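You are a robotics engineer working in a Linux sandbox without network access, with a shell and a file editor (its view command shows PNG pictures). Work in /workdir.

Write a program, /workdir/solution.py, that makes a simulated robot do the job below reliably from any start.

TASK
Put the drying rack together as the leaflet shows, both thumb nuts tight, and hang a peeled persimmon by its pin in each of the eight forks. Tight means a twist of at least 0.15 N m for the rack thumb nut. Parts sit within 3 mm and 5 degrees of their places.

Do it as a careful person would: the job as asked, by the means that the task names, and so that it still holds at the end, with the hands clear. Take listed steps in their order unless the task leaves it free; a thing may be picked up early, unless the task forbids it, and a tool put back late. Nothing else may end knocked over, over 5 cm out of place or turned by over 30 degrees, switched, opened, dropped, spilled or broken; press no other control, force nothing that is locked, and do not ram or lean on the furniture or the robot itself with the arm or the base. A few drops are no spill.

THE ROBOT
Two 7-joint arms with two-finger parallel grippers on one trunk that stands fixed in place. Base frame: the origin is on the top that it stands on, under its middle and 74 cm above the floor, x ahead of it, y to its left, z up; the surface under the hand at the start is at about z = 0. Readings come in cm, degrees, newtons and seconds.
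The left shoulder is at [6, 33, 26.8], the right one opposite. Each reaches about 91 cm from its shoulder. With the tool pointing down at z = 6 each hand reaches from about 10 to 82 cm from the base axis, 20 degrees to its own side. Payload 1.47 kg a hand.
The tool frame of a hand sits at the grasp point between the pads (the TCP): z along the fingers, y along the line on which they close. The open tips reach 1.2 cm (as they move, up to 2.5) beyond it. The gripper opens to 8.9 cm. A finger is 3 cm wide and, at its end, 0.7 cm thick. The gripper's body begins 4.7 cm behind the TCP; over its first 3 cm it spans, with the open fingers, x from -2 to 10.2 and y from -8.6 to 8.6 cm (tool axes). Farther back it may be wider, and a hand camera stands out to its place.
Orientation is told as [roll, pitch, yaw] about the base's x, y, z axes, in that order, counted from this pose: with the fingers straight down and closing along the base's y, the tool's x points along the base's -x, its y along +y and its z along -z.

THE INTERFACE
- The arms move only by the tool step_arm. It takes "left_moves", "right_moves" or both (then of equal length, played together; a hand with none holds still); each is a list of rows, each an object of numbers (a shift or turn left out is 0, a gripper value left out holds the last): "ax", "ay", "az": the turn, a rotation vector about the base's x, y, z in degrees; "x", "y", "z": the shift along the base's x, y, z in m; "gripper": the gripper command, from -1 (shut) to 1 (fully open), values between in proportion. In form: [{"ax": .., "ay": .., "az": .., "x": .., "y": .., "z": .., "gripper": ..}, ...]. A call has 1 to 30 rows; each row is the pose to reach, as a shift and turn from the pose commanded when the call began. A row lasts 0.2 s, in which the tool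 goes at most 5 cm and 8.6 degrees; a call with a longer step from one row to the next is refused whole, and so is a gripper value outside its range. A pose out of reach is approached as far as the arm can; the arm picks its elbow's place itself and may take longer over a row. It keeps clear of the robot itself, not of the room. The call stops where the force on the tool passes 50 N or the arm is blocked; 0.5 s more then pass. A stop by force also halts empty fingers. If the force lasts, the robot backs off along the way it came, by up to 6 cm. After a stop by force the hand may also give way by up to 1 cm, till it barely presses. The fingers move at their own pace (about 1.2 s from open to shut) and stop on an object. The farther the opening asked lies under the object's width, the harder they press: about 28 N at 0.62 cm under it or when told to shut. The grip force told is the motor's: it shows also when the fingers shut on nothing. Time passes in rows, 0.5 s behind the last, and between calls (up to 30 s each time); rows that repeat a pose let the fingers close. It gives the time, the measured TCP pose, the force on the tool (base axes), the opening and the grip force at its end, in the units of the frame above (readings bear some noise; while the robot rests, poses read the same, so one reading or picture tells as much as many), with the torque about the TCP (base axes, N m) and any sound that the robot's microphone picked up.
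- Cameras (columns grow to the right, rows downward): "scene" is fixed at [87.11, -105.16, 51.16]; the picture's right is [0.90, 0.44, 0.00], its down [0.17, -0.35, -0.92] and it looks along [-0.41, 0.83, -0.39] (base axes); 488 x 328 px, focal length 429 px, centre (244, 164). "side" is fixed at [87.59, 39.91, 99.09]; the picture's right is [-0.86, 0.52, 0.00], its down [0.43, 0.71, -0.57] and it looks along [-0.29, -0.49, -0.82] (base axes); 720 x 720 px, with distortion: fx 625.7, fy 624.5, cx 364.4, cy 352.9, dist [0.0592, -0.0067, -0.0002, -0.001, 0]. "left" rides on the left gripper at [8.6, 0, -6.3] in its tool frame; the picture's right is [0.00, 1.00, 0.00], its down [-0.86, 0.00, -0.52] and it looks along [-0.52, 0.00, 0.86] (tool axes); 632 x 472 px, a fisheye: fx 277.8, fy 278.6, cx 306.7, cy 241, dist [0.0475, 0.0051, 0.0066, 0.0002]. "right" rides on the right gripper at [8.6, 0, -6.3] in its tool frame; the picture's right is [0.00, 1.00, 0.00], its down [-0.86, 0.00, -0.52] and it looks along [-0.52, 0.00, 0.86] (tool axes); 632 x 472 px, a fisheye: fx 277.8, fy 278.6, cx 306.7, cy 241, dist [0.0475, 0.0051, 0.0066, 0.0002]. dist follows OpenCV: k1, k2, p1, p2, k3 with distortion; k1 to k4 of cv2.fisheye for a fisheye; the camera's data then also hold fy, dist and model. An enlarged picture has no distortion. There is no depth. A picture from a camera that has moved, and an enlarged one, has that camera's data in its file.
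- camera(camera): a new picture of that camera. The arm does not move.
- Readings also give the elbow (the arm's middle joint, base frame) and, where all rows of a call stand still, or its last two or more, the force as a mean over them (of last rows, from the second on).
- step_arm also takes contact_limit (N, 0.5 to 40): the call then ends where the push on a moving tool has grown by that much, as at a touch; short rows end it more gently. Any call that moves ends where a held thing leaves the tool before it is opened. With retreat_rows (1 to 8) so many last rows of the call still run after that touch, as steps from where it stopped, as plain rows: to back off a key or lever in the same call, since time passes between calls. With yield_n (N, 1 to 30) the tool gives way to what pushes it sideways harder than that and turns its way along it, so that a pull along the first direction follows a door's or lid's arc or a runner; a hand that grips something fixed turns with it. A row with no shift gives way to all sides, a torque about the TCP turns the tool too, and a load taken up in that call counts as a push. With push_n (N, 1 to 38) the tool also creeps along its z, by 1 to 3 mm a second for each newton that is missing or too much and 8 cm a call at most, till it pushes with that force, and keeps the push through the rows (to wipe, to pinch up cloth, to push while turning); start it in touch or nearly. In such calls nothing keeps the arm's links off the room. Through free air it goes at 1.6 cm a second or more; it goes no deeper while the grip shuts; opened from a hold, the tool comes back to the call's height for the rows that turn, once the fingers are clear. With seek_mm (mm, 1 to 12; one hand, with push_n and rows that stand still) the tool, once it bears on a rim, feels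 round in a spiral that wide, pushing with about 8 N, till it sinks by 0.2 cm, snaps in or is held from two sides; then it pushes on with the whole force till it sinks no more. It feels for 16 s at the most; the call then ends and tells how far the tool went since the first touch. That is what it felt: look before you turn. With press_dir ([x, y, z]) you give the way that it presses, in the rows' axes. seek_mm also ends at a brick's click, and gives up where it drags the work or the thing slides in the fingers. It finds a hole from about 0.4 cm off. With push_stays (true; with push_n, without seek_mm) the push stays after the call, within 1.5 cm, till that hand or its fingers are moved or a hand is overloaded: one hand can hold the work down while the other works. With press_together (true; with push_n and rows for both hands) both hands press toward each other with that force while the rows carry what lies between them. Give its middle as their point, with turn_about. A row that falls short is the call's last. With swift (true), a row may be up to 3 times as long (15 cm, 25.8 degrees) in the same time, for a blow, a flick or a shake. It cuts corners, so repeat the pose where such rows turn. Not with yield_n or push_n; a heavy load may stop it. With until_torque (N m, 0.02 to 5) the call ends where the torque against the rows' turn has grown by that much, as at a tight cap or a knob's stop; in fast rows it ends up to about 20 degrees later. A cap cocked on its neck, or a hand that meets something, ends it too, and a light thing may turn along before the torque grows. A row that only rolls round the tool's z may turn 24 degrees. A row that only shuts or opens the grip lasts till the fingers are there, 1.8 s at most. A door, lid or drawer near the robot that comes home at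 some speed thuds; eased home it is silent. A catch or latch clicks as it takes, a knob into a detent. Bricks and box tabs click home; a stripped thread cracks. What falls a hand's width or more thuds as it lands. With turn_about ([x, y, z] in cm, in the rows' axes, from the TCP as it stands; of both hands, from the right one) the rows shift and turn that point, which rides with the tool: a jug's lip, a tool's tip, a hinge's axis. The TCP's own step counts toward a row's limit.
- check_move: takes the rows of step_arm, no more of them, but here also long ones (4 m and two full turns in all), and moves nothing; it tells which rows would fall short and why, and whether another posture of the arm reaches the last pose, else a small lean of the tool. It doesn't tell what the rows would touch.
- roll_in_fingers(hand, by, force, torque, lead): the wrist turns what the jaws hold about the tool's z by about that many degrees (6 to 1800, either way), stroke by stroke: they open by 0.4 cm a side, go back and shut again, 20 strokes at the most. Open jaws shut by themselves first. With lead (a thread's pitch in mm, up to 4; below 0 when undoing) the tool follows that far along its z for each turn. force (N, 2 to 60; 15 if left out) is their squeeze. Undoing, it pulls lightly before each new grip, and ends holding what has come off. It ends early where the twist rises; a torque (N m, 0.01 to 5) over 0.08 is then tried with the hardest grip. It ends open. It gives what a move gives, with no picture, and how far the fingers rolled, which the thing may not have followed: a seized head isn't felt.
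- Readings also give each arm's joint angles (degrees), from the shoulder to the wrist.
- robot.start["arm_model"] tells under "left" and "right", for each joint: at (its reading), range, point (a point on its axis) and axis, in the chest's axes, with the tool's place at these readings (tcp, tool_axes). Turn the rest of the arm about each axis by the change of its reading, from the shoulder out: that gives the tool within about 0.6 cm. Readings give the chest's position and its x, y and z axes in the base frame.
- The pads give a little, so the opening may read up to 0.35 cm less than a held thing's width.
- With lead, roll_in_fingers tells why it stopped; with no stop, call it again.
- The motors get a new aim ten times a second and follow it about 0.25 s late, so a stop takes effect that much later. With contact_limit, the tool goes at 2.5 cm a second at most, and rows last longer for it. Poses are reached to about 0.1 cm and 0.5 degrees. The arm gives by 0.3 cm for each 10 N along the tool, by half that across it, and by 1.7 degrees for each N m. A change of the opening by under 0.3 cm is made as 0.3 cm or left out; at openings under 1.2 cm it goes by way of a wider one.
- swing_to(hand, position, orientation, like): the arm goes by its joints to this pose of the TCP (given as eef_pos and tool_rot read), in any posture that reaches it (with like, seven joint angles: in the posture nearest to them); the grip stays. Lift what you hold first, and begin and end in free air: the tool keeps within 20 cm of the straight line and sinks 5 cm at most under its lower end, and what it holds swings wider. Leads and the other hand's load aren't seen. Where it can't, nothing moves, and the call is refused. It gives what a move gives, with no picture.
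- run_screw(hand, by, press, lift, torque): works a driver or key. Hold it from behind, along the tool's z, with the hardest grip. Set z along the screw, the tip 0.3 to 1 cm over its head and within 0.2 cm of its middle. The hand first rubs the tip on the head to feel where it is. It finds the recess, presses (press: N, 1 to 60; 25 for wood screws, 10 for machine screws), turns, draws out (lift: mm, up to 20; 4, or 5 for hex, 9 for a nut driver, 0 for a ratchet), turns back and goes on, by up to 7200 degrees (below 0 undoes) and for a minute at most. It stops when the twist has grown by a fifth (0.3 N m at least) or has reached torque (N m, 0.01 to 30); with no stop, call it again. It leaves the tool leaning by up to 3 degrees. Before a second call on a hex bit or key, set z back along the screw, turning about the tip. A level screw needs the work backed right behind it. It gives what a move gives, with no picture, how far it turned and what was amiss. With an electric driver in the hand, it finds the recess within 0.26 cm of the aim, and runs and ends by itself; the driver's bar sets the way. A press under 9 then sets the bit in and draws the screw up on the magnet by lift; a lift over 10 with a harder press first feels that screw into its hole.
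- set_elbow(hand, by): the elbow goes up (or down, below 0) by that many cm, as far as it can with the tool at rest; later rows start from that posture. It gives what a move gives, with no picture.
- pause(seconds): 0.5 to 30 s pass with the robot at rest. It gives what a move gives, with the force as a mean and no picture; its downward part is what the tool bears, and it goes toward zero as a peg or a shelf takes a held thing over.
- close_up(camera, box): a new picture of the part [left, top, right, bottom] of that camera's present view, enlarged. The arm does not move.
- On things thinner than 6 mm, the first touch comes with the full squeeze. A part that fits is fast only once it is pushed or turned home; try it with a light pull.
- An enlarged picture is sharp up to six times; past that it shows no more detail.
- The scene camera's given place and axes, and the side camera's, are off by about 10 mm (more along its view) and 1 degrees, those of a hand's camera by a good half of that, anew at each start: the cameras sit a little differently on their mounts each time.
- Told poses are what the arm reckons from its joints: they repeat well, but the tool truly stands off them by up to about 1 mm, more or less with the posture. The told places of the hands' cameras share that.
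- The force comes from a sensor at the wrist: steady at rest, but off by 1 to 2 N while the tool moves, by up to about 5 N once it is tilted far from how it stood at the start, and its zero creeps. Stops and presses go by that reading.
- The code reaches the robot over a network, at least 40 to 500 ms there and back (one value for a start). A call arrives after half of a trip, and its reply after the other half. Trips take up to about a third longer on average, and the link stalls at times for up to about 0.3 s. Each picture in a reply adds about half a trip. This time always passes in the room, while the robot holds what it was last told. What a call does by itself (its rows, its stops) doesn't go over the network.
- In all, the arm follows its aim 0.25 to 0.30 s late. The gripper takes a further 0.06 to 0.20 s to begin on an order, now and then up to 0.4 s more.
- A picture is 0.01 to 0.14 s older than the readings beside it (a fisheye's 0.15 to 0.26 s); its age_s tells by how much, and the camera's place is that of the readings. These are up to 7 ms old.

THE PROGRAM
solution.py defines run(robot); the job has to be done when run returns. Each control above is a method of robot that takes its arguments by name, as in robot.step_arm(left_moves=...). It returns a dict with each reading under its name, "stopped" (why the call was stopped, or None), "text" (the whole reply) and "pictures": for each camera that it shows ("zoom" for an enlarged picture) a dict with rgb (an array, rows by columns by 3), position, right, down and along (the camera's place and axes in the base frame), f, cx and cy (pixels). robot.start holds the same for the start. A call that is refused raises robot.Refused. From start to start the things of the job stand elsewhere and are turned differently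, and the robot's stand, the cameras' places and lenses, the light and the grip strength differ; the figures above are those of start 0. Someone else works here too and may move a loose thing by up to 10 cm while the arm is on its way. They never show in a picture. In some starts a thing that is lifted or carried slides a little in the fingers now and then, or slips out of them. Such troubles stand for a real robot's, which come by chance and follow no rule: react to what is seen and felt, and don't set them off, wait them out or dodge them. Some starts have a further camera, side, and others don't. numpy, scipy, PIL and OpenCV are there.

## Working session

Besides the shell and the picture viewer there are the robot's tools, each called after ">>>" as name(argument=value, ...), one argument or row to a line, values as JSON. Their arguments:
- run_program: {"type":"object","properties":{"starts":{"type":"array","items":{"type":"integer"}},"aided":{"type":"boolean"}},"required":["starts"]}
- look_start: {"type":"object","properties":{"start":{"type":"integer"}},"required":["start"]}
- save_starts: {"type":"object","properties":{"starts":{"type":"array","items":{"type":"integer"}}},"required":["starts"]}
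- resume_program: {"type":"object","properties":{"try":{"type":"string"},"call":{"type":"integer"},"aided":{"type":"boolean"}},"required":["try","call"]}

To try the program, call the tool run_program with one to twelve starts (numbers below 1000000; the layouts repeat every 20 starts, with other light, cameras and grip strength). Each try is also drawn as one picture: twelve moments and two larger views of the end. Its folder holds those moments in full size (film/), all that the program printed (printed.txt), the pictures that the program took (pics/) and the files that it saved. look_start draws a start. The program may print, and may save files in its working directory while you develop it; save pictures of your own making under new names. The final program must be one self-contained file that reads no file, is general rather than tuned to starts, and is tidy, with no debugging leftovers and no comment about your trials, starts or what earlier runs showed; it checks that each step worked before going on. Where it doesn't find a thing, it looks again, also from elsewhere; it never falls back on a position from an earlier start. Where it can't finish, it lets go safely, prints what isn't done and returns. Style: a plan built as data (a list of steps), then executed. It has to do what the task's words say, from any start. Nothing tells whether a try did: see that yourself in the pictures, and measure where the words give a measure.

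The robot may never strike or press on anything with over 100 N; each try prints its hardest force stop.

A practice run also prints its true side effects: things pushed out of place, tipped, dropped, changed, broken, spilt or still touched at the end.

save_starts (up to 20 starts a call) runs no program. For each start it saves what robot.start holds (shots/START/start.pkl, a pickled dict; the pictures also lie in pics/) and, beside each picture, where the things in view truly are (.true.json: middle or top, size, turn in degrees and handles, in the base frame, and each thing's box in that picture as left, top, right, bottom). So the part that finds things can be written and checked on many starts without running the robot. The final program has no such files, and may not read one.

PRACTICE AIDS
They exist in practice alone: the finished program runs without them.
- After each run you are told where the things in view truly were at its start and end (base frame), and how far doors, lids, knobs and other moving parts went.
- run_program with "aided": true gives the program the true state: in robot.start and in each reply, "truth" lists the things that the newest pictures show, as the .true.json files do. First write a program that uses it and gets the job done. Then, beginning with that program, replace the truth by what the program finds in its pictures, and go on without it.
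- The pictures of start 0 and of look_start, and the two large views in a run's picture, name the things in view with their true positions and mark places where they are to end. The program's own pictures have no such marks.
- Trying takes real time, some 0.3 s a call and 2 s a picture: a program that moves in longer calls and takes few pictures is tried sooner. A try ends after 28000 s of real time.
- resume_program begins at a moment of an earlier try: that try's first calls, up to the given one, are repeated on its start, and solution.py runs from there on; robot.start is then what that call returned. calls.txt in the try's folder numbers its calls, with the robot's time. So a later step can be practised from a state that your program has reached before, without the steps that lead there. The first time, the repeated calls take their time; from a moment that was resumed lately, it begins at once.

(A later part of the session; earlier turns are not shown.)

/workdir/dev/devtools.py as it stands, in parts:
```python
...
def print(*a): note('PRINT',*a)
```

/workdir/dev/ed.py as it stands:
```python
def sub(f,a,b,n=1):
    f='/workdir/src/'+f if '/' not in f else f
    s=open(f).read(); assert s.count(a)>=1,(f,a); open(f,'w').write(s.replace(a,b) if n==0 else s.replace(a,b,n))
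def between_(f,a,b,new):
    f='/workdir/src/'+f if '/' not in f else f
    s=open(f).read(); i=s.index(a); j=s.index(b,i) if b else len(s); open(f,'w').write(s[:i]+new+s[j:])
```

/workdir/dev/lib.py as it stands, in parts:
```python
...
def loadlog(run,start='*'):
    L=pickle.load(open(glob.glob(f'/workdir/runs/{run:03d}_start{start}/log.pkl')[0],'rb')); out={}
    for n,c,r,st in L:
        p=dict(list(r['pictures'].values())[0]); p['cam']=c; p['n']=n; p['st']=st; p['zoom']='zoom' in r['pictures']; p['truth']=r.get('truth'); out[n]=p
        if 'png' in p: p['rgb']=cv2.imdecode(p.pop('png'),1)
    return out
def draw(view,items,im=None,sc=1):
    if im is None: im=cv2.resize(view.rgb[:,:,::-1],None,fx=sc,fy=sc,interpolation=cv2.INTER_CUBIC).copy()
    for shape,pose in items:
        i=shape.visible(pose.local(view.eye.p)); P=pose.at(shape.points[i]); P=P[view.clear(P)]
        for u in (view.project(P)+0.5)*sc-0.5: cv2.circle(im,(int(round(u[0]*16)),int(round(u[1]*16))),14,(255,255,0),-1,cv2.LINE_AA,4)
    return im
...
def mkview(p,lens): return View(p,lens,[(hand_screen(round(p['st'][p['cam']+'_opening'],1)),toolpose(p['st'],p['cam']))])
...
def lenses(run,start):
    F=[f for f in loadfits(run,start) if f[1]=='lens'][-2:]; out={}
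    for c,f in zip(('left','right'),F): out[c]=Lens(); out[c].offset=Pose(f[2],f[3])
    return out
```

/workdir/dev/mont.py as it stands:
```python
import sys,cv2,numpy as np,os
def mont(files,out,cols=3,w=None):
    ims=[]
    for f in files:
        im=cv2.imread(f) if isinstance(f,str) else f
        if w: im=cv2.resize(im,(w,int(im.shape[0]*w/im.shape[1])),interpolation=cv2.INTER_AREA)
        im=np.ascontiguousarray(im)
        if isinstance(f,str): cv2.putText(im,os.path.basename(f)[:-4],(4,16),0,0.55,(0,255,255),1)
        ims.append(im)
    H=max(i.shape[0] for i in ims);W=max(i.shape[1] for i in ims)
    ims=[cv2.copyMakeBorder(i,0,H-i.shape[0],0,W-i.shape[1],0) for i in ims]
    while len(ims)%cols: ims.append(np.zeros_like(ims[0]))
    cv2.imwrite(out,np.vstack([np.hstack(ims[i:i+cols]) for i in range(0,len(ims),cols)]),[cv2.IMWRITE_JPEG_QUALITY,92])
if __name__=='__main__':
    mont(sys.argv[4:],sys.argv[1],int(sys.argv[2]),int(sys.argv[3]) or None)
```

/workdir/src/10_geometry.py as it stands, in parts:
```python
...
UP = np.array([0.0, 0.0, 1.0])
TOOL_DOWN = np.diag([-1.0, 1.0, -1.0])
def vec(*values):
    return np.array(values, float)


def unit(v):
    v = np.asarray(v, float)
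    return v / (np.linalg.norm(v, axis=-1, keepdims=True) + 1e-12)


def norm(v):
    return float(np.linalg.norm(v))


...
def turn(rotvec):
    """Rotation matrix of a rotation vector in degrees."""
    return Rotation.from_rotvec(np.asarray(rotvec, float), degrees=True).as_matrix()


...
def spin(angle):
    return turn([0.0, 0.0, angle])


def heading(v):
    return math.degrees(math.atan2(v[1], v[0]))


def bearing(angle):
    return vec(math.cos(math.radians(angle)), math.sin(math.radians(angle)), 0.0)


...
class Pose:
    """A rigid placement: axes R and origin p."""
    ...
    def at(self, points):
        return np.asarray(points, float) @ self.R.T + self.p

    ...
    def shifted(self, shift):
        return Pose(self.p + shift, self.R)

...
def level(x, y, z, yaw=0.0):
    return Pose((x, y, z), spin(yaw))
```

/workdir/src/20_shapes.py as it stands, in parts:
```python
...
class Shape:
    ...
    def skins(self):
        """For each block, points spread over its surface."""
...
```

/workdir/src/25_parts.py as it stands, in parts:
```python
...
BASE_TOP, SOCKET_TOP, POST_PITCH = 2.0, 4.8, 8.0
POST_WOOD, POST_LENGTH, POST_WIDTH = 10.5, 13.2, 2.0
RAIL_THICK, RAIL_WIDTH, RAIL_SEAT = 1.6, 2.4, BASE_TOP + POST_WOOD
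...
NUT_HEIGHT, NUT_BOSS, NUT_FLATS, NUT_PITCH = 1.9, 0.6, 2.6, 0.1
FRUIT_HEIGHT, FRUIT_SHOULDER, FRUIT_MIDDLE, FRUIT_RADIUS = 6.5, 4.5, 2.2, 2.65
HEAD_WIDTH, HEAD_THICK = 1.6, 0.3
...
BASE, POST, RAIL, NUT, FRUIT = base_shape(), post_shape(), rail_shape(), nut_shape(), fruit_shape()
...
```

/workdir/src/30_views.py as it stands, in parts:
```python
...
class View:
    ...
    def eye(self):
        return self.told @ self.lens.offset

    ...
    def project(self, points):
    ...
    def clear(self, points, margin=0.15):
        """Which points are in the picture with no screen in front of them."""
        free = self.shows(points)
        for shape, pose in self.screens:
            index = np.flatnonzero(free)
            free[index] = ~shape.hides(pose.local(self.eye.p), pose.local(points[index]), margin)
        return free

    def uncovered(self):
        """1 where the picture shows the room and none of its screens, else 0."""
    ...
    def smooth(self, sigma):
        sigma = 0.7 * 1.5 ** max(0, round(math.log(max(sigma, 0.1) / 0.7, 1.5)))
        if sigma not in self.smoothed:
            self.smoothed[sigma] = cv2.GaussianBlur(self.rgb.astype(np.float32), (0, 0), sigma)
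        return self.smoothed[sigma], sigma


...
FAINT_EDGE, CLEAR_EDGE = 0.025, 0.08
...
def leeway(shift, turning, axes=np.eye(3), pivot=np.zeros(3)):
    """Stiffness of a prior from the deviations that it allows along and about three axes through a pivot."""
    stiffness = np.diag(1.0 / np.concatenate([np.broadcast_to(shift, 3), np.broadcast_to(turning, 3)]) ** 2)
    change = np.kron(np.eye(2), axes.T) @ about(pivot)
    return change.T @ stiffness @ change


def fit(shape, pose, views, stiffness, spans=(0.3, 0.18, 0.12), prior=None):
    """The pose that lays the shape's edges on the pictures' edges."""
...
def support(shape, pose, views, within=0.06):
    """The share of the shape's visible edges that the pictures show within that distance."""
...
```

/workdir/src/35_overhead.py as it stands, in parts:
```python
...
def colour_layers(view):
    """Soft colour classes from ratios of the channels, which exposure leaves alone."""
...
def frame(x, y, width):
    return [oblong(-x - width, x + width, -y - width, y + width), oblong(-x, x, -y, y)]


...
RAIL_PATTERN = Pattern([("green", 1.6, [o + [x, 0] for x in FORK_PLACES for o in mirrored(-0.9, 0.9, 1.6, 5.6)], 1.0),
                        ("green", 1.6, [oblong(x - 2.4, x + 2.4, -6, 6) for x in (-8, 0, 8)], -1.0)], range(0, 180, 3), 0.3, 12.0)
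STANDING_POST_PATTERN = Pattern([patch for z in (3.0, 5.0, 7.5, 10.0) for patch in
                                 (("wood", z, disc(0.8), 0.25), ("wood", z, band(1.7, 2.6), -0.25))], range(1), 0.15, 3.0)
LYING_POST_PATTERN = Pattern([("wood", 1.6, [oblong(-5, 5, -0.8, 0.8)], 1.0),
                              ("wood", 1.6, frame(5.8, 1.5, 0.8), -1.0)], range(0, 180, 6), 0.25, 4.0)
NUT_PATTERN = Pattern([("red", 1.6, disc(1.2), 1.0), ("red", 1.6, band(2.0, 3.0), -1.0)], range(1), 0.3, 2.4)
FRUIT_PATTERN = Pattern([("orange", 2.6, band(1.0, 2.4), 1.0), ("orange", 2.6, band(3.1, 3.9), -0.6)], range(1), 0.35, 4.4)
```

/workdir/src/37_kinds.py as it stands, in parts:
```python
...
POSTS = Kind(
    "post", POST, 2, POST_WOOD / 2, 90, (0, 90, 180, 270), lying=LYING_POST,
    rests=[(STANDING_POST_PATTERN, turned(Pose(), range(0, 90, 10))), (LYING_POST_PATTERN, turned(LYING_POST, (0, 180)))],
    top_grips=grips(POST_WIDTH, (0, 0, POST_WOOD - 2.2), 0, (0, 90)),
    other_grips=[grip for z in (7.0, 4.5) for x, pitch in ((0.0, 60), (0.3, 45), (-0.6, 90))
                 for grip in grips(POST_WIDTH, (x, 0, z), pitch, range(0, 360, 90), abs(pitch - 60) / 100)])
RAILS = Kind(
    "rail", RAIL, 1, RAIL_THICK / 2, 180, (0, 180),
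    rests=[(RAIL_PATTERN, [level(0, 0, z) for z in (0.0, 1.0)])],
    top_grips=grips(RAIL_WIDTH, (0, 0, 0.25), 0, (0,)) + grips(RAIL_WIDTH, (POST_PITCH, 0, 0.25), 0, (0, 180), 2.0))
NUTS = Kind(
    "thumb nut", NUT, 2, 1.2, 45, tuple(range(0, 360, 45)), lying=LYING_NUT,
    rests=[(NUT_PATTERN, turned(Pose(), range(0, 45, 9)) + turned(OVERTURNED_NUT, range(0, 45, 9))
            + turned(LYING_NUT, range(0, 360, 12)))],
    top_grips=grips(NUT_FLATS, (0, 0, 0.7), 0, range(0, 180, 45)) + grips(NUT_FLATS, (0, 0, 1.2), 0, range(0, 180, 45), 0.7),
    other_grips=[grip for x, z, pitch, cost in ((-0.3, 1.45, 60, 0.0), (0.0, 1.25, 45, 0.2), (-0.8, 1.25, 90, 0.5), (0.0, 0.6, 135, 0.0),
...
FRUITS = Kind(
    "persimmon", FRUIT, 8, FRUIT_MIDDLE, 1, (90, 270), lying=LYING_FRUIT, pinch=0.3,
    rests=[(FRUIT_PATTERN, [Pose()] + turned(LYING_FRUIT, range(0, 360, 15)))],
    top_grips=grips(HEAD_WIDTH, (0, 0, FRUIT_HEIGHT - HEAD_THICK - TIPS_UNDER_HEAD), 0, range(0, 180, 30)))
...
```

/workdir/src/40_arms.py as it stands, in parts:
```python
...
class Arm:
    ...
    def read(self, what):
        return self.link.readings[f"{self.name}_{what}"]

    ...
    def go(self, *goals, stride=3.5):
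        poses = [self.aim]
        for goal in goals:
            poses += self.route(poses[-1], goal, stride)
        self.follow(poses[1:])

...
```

View /tmp/v/a.png

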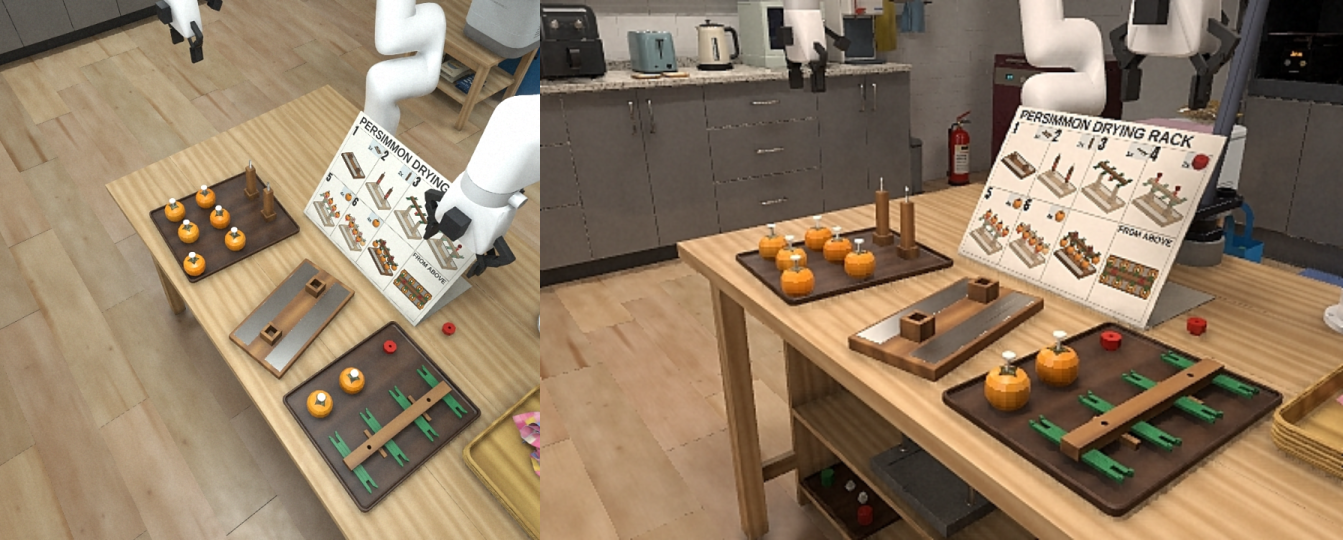

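```bash
cd /workdir; cp -r src /tmp/src_w4; python3 - <<'E'
exec(open('/workdir/dev/ed.py').read())
open('src/37_kinds.py','w').write('''# ------------------------------------------------------- the things of the job

FULL_OPENING, TIPS_UNDER_HEAD = 8.9, 0.3


def tip_reach(opening):
    """How far the finger tips stand beyond the TCP; the fingers swing on 5.5 cm links."""
    return math.sqrt(5.5 ** 2 - (opening / 2 - 0.9) ** 2) - 3.0


@dataclass(eq=False)
class Handle:
    """A line through a part along which the fingers can close on it, and how far past it their tips may go."""

    point: np.ndarray
    across: np.ndarray
    width: float
    depths: tuple
    cost: float = 0.0
    swings: bool = False


def handles(point, yaws, *details, **more):
    return [Handle(vec(*point), bearing(yaw), *details, **more) for yaw in yaws]


@dataclass(eq=False)
class Grip:
    """Where the finger tips' middle lies on a thing and how the tool is turned, in the thing's frame."""

    handle: Handle
    tips: Pose
    cost: float = 0.0

    @property
    def width(self):
        return self.handle.width

    def tool(self, pose):
        return pose @ self.tips @ Pose((0.0, 0.0, -tip_reach(self.width)))


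def from_above(handles_, height, cost=0.0):
    """Grips down an upright part with the tips at that height, and the camera on either side."""
    return [Grip(handle, Pose([*handle.point[:2], height], spin(heading(handle.across) + side) @ TOOL_DOWN), cost + handle.cost)
            for handle in handles_ for side in (-90, 90)]


def turned(attitude, yaws):
    return [level(0, 0, 0, yaw) @ attitude for yaw in yaws]


def tipped(shape, tilt, middle):
    """The shape tipped by that angle and resting on the floor, with its middle over the origin."""
    axes = turn([0, tilt, 0])
    return Pose((-middle * axes[0, 2], 0, -(shape.cloud @ axes[2]).min()), axes)


@dataclass(eq=False)
class Kind:
    """A kind of part: how it looks and lies, how it is taken and set down, and how the tool may be turned to place it."""

    name: str
    shape: Shape
    count: int
    middle: float
    period: float
    tool_yaws: tuple
    colour: str
    coloured: np.ndarray
    rests: list
    landings: list
    handles: list
    top_grips: list
    pinch: float = FULL_OPENING


def post_kind():
    lying = tipped(POST, 90, POST_WOOD / 2)
    flats = [handle for z, cost in ((7.5, 0.0), (5.0, 0.1), (9.3, 0.5), (2.5, 0.3), (1.0, 0.6))
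             for handle in handles((0, 0, z), (0, 90), POST_WIDTH, (0.7, 0.0), cost)]
    return Kind("post", POST, 2, POST_WOOD / 2, 90, (0, 90, 180, 270), "wood", POST.skins[0] * [0.6, 0.6, 1],
                rests=[(STANDING_POST_PATTERN, turned(Pose(), range(0, 90, 10))), (LYING_POST_PATTERN, turned(lying, (0, 180)))],
                landings=[(Pose(), 0.0), (lying, 4.0)], handles=flats, top_grips=from_above(flats[:2], POST_WOOD - 2.2))


def rail_kind():
    bar = [handle for x in (0.0, -POST_PITCH, POST_PITCH) for handle in handles((x, 0, 0.8), (90,), RAIL_WIDTH, (0.55, 0.0), abs(x) / 4)]
    return Kind("rail", RAIL, 1, RAIL_THICK / 2, 180, (0, 180), "green", RAIL.cloud[np.abs(RAIL.cloud[:, 1]) > 1.5],
                rests=[(RAIL_PATTERN, [level(0, 0, z) for z in (0.0, 1.0)])],
                landings=[], handles=bar, top_grips=from_above(bar, 0.25))


def nut_kind():
    lying, overturned = tipped(NUT, 90, 1.2), tipped(NUT, 180, 1.2)
    flats = handles((0, 0, 1.25), range(0, 180, 45), NUT_FLATS, (0.8, 0.3, -0.1))
    faces = Handle(vec(0, 0, NUT_HEIGHT / 2), UP, NUT_HEIGHT, (0.8, 0.3), 0.7)
    return Kind("thumb nut", NUT, 2, 1.2, 45, tuple(range(0, 360, 45)), "red", NUT.skins[0] * [0.8, 0.8, 1],
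                rests=[(NUT_PATTERN, turned(Pose(), range(0, 45, 9)) + turned(overturned, range(0, 45, 9)) + turned(lying, range(0, 360, 12)))],
                landings=[(Pose(), 0.0), (lying, 4.0)], handles=flats + [faces],
                top_grips=from_above(flats, 0.7) + from_above(flats, 1.2, 0.7))


def fruit_kind():
    """The soft fruit is taken by its pin's head, and by its body only where the head can't be got at."""
    lying = tipped(FRUIT, 116, FRUIT_MIDDLE)
    head = handles((0, 0, FRUIT_HEIGHT - HEAD_THICK / 2), range(0, 180, 30), HEAD_WIDTH, (0.6, 0.45), swings=True)
    body = handles((0, 0, FRUIT_MIDDLE), range(0, 180, 30), 5.0, (1.2, 0.7), 15.0)
    return Kind("persimmon", FRUIT, 8, FRUIT_MIDDLE, 1, (90, 270), "orange", FRUIT.skins[0] * [0.8, 0.8, 0.9],
                rests=[(FRUIT_PATTERN, [Pose()] + turned(lying, range(0, 360, 15)))],
                landings=[(Pose(), 0.0), (tipped(FRUIT, 20, FRUIT_MIDDLE), 0.3), (tipped(FRUIT, 40, FRUIT_MIDDLE), 1.0), (lying, 4.0)],
                handles=head + body, top_grips=from_above(head, FRUIT_HEIGHT - HEAD_THICK - TIPS_UNDER_HEAD), pinch=0.3)


KINDS = RAILS, FRUITS, NUTS, POSTS = rail_kind(), fruit_kind(), nut_kind(), post_kind()


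@dataclass(eq=False)
class Thing:
    """A loose part: how well its colours and its edges were seen, and the ways it may lie till it is seen from near."""

    kind: Kind
    pose: Pose
    guesses: list = field(default_factory=list)
    score: float = 1.0
    shown: float = 1.0

    @property
    def middle(self):
        return self.pose.at([0.0, 0.0, self.kind.middle])

    @property
    def cloud(self):
        return self.pose.at(self.kind.shape.cloud)

    @property
    def merit(self):
        return self.score * self.shown


''')
open('src/38_recognise.py','w').write('''# ------------------------------------------------- a part that lies any which way

class Likeness:
    """Rates many poses of a part at once by one picture's edges and colours, blurred to a scale."""

    def __init__(self, view, kind, near):
        self.view, self.kind = view, kind
        self.density = view.focal[0] / norm(near - view.eye.p)
        image, sigma = view.smooth(0.03 * self.density)
        shade = 30.0 + np.linalg.norm(image, axis=2, keepdims=True)
        gx, gy = (cv2.Sobel(image, cv2.CV_32F, *order) * sigma / 4 / shade for order in ((1, 0), (0, 1)))
        doubled = np.dstack([(gx * gx - gy * gy).sum(2), 2 * (gx * gy).sum(2)])
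        strength = np.sqrt(np.linalg.norm(doubled, axis=2, keepdims=True))
        layers = np.dstack([doubled / (strength + CLEAR_EDGE) ** 2 / sigma, colour_layers(view)[kind.colour]])
        self.layers = np.float32(layers * view.uncovered()[..., None])
        self.blurred = self.layers

    def blur(self, scale):
        sigma = max(1.0, scale * self.density)
        self.blurred = cv2.GaussianBlur(self.layers, (0, 0), sigma)
        edges = self.blurred[..., :2] * 1.5 * sigma
        self.blurred[..., :2] = edges / np.maximum(np.linalg.norm(edges, axis=2, keepdims=True), 1.0)

    def under(self, pixels):
        column, row = np.moveaxis(np.rint(pixels.clip(0, self.view.size - 1)).astype(int), -1, 0)
        return self.blurred[row, column]

    def rate(self, origins, axes):
        shape, view = self.kind.shape, self.view
        eyes = np.einsum("nji,nj->ni", axes, view.eye.p - origins)
        first, second = (eyes @ normals.T - (normals * shape.points).sum(1) for normals in (shape.face, shape.other))
        shown = np.where(shape.crease, np.maximum(first, second) > 0, first * second < 0)
        which, index = np.nonzero(shown & (~shape.crease | (np.arange(len(shape.points)) % 2 == 0)))
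        points, tangents = (np.einsum("nij,nj->ni", axes[which], table[index]) for table in (shape.points, shape.tangents))
        pixels = view.project(origins[which] + points)
        du, dv = unit(view.project(origins[which] + points + 0.05 * tangents) - pixels).T
        edges, weight = self.under(pixels), shape.weight[index] * (1 + shape.crease[index])
        match = edges[:, 0] * (dv * dv - du * du) - edges[:, 1] * 2 * du * dv
        inner = self.kind.coloured[::len(self.kind.coloured) // 30]
        colour = self.under(view.project(origins[:, None] + inner @ axes.transpose(0, 2, 1)))[..., 2].mean(1)
        return np.bincount(which, weight * match, len(origins)) / (np.bincount(which, weight, len(origins)) + 8.0) + 0.6 * colour


def recognise(thing, views, floor):
    """The pose and support of a part near where it was seen, by letting many poses climb toward the pictures."""
    kind, shape, chance = thing.kind, thing.kind.shape, np.random.default_rng(len(views))
    judges = [Likeness(view, kind, thing.middle) for view in views]
    middle = vec(0.0, 0.0, kind.middle)
    levers = np.sqrt([(np.cross(shape.points - middle, axis) ** 2).sum(1).mean() for axis in np.eye(3)])

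    def rate(middles, axes):
        origins = middles - axes @ middle
        sunk = floor - 0.3 - (origins[:, 2] + (axes[:, 2] @ shape.points[::9].T).min(1))
        return sum(judge.rate(origins, axes) for judge in judges) / len(judges) - 0.3 * np.maximum(sunk, 0.0)

    likely = np.array([guess.R for guess in [thing.pose, *thing.guesses]])[chance.integers(len(thing.guesses) + 1, size=900)]
    axes = np.concatenate([likely @ turn(chance.normal(0, [14, 14, 45], (900, 3))), Rotation.from_quat(chance.normal(size=(900, 4))).as_matrix()])
    middles = thing.middle + chance.normal(0, [1.0, 1.0, 1.3], (len(axes), 3))
    for scale, rounds, kept in ((0.9, 8, 900), (0.6, 10, 400), (0.4, 14, 200), (0.25, 20, 100), (0.15, 25, 50), (0.08, 25, 50)):
        for judge in judges:
            judge.blur(scale)
        scores = rate(middles, axes)
        for _ in range(rounds):
            steps = chance.normal(size=(len(axes), 6)) * scale * chance.choice([0.2, 0.5, 1.2], (len(axes), 1))
            trial = middles + steps[:, :3], axes @ turn(np.degrees(1.5 * steps[:, 3:] / levers))
            rated = rate(*trial)
            better = rated > scores
            middles[better], axes[better], scores[better] = trial[0][better], trial[1][better], rated[better]
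        best = np.argsort(-scores)[:kept]
        middles, axes = middles[best], axes[best]
    distinct = []
    for pose in (Pose(p - R @ middle, R) for p, R in zip(middles, axes)):
        if all(norm(pose.p - other.p) > 0.5 or pose.R[:, 2] @ other.R[:, 2] < 0.98 for other in distinct):
            distinct.append(pose)
    fits = [fit(shape, pose, views, leeway(0.5, 6.0)) for pose in distinct[:6]]
    return max(((pose, support(shape, pose, views)) for pose in fits), key=lambda pair: pair[1])


''')
E
cat > /tmp/t1.py <<'E'
exec(open('/workdir/dev/lib.py').read())
import time
for k in KINDS: print(k.name,len(k.shape.points),len(k.coloured),len(k.handles),len(k.top_grips),[ (l.p.round(2)) for l,_ in k.landings])
for run,s,name,kind in ((20,11,'post',POSTS),(20,2,'pers',FRUITS),(20,0,'pers',FRUITS),(19,13,'nut',NUTS)):
    L=loadlog(run,s); print(run,s,[ (n,p['cam'][0],'z' if p['zoom'] else 'w') for n,p in L.items()][-14:])
    seen=set()
    for n,p in L.items():
        for t in p['truth'] or []:
            if name in t['name'] and t.get('tilt',0) and t['tilt']>20:
                key=(t['name'],tuple(np.round(t['centre'],0)))
                if key not in seen: seen.add(key); print('  ',n,t['name'],t['centre'],t.get('tilt'),t.get('yaw'))
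E
python3 /tmp/t1.py
```

```text
rail 1388 864 3 6 []
persimmon 732 275 12 12 [array([0., 0., 0.]), array([-0.75,  0.  ,  0.48]), array([-1.41,  0.  ,  1.07]), array([-1.98,  0.  ,  3.66])]
thumb nut 304 66 5 16 [array([0., 0., 0.]), array([-1.2,  0. ,  1.3])]
post 376 322 10 4 [array([0., 0., 0.]), array([-5.25,  0.  ,  0.97])]
20 11 [(296, 'r', 'w'), (298, 'r', 'w'), (300, 'r', 'w'), (303, 'l', 'w'), (305, 'l', 'w'), (307, 'l', 'w'), (311, 'r', 'z'), (314, 'r', 'w'), (316, 'r', 'w'), (318, 'r', 'w'), (321, 'l', 'w'), (323, 'l', 'w'), (325, 'l', 'w'), (330, 'r', 'z')]
   184 rack post [59.5, -0.3, 2.3] 108 89.0
20 2 [(995, 'r', 'w'), (997, 'r', 'w'), (999, 'r', 'w'), (1003, 'l', 'w'), (1005, 'l', 'w'), (1007, 'l', 'w'), (1013, 'r', 'z'), (1017, 'r', 'w'), (1019, 'r', 'w'), (1021, 'r', 'w'), (1025, 'l', 'w'), (1027, 'l', 'w'), (1029, 'l', 'w'), (1035, 'r', 'z')]
   474 peeled persimmon [41.8, 14.1, 2.6] 116 -82.0
   674 peeled persimmon [47.2, -48.5, 3.0] 90 -37.0
20 0 [(1080, 'r', 'w'), (1082, 'r', 'w'), (1086, 'l', 'w'), (1088, 'l', 'w'), (1090, 'l', 'w'), (1095, 'r', 'z'), (1098, 'r', 'w'), (1100, 'r', 'w'), (1102, 'r', 'w'), (1106, 'l', 'w'), (1108, 'l', 'w'), (1110, 'l', 'w'), (1115, 'r', 'z'), (1119, 'r', 'z')]
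   490 peeled persimmon [38.0, -26.9, 2.6] 118 -128.0
19 13 [(233, 'r', 'w'), (235, 'r', 'w'), (237, 'r', 'w'), (240, 'l', 'w'), (242, 'l', 'w'), (244, 'l', 'w'), (248, 'r', 'z'), (251, 'r', 'w'), (253, 'r', 'w'), (255, 'r', 'w'), (258, 'l', 'w'), (260, 'l', 'w'), (262, 'l', 'w'), (266, 'r', 'z')]
   154 rack thumb nut [50.2, -33.2, 1.8] 90 144.0
```

```bash
cd /workdir; cat > /tmp/t1.py <<'E'
exec(open('/workdir/dev/lib.py').read())
import time
ims=[]
for run,s,kind,c,n0 in ((20,11,POSTS,(59.5,-0.3,2.3),184),(20,2,FRUITS,(41.8,14.1,2.6),474),(20,2,FRUITS,(47.2,-48.5,3.0),900),(20,0,FRUITS,(38,-26.9,2.6),490),(19,13,NUTS,(50.2,-33.2,1.8),154)):
    L=loadlog(run,s); ln=lenses(run,s); c=vec(*c)
    V=[mkview(p,ln[p['cam']]) for n,p in L.items() if n>=n0 and p['cam'] in ln]
    V=[v for v in V if v.clear(c[None])[0]]
    V.sort(key=lambda v:-v.focal[0]/norm(v.eye.p-c)); U=[]
    for v in V:
        if all(norm(v.eye.p-u.eye.p)>8 for u in U): U.append(v)
    U=U[:3]; print([ (round(v.focal[0]/norm(v.eye.p-c)),v.rgb.shape[:2]) for v in U])
    for k,off in enumerate(((1,-1,0.5),(-1.5,0.5,-1))):
        g=[level(*(c*[1,1,0]),90)@a for a in kind.rests[-1][1]]
        th=Thing(kind,g[0].shifted(c+off-g[0].at([0,0,kind.middle])),g); t=time.time()
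        pose,sh=recognise(th,U,0.0)
        print(run,s,kind.name,pose.at([0,0,kind.middle]).round(2),round(pose.tilt,1),round(heading(pose.R[:,2])),round(sh,2),round(time.time()-t,1))
    v=U[0]; im=draw(v,[(kind.shape,pose)],sc=1); u=v.project(c).astype(int); h=int(v.focal[0]/norm(v.eye.p-c)*(8 if kind is POSTS else 5))
    im=im[max(0,u[1]-h):u[1]+h,max(0,u[0]-h):u[0]+h]; ims.append(cv2.resize(im,(300,300)))
cv2.imwrite('/tmp/v/a.png',np.hstack(ims))
E
python3 /tmp/t1.py
```

```text
[(38, (632, 632)), (8, (472, 632)), (8, (472, 632))]
20 11 post [58.28 -0.27  2.7 ] 108.4 -1 0.53 6.3
20 11 post [58.28 -0.26  2.74] 107.5 -1 0.54 5.4
[(57, (632, 632)), (7, (472, 632)), (7, (472, 632))]
20 2 persimmon [42.45 14.52  2.98] 63.8 -178 0.45 4.4
20 2 persimmon [42.62 14.49  2.99] 116.3 -149 0.74 4.7
[(8, (472, 632)), (7, (472, 632)), (6, (472, 632))]
20 2 persimmon [ 47.94 -47.71   3.07] 89.4 -127 0.7 4.5
20 2 persimmon [ 47.93 -47.71   3.07] 89.6 -127 0.69 4.7
[(56, (632, 632)), (8, (472, 632)), (7, (472, 632))]
20 0 persimmon [ 38.76 -27.32   3.14] 122.9 151 0.59 4.5
20 0 persimmon [ 38.75 -27.31   3.12] 122.0 148 0.57 5.0
[(85, (632, 632)), (7, (472, 632)), (7, (472, 632))]
19 13 thumb nut [ 50.41 -32.97   1.7 ] 7.0 45 0.41 4.6
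19 13 thumb nut [ 50.42 -32.94   1.7 ] 5.9 46 0.39 4.7
```

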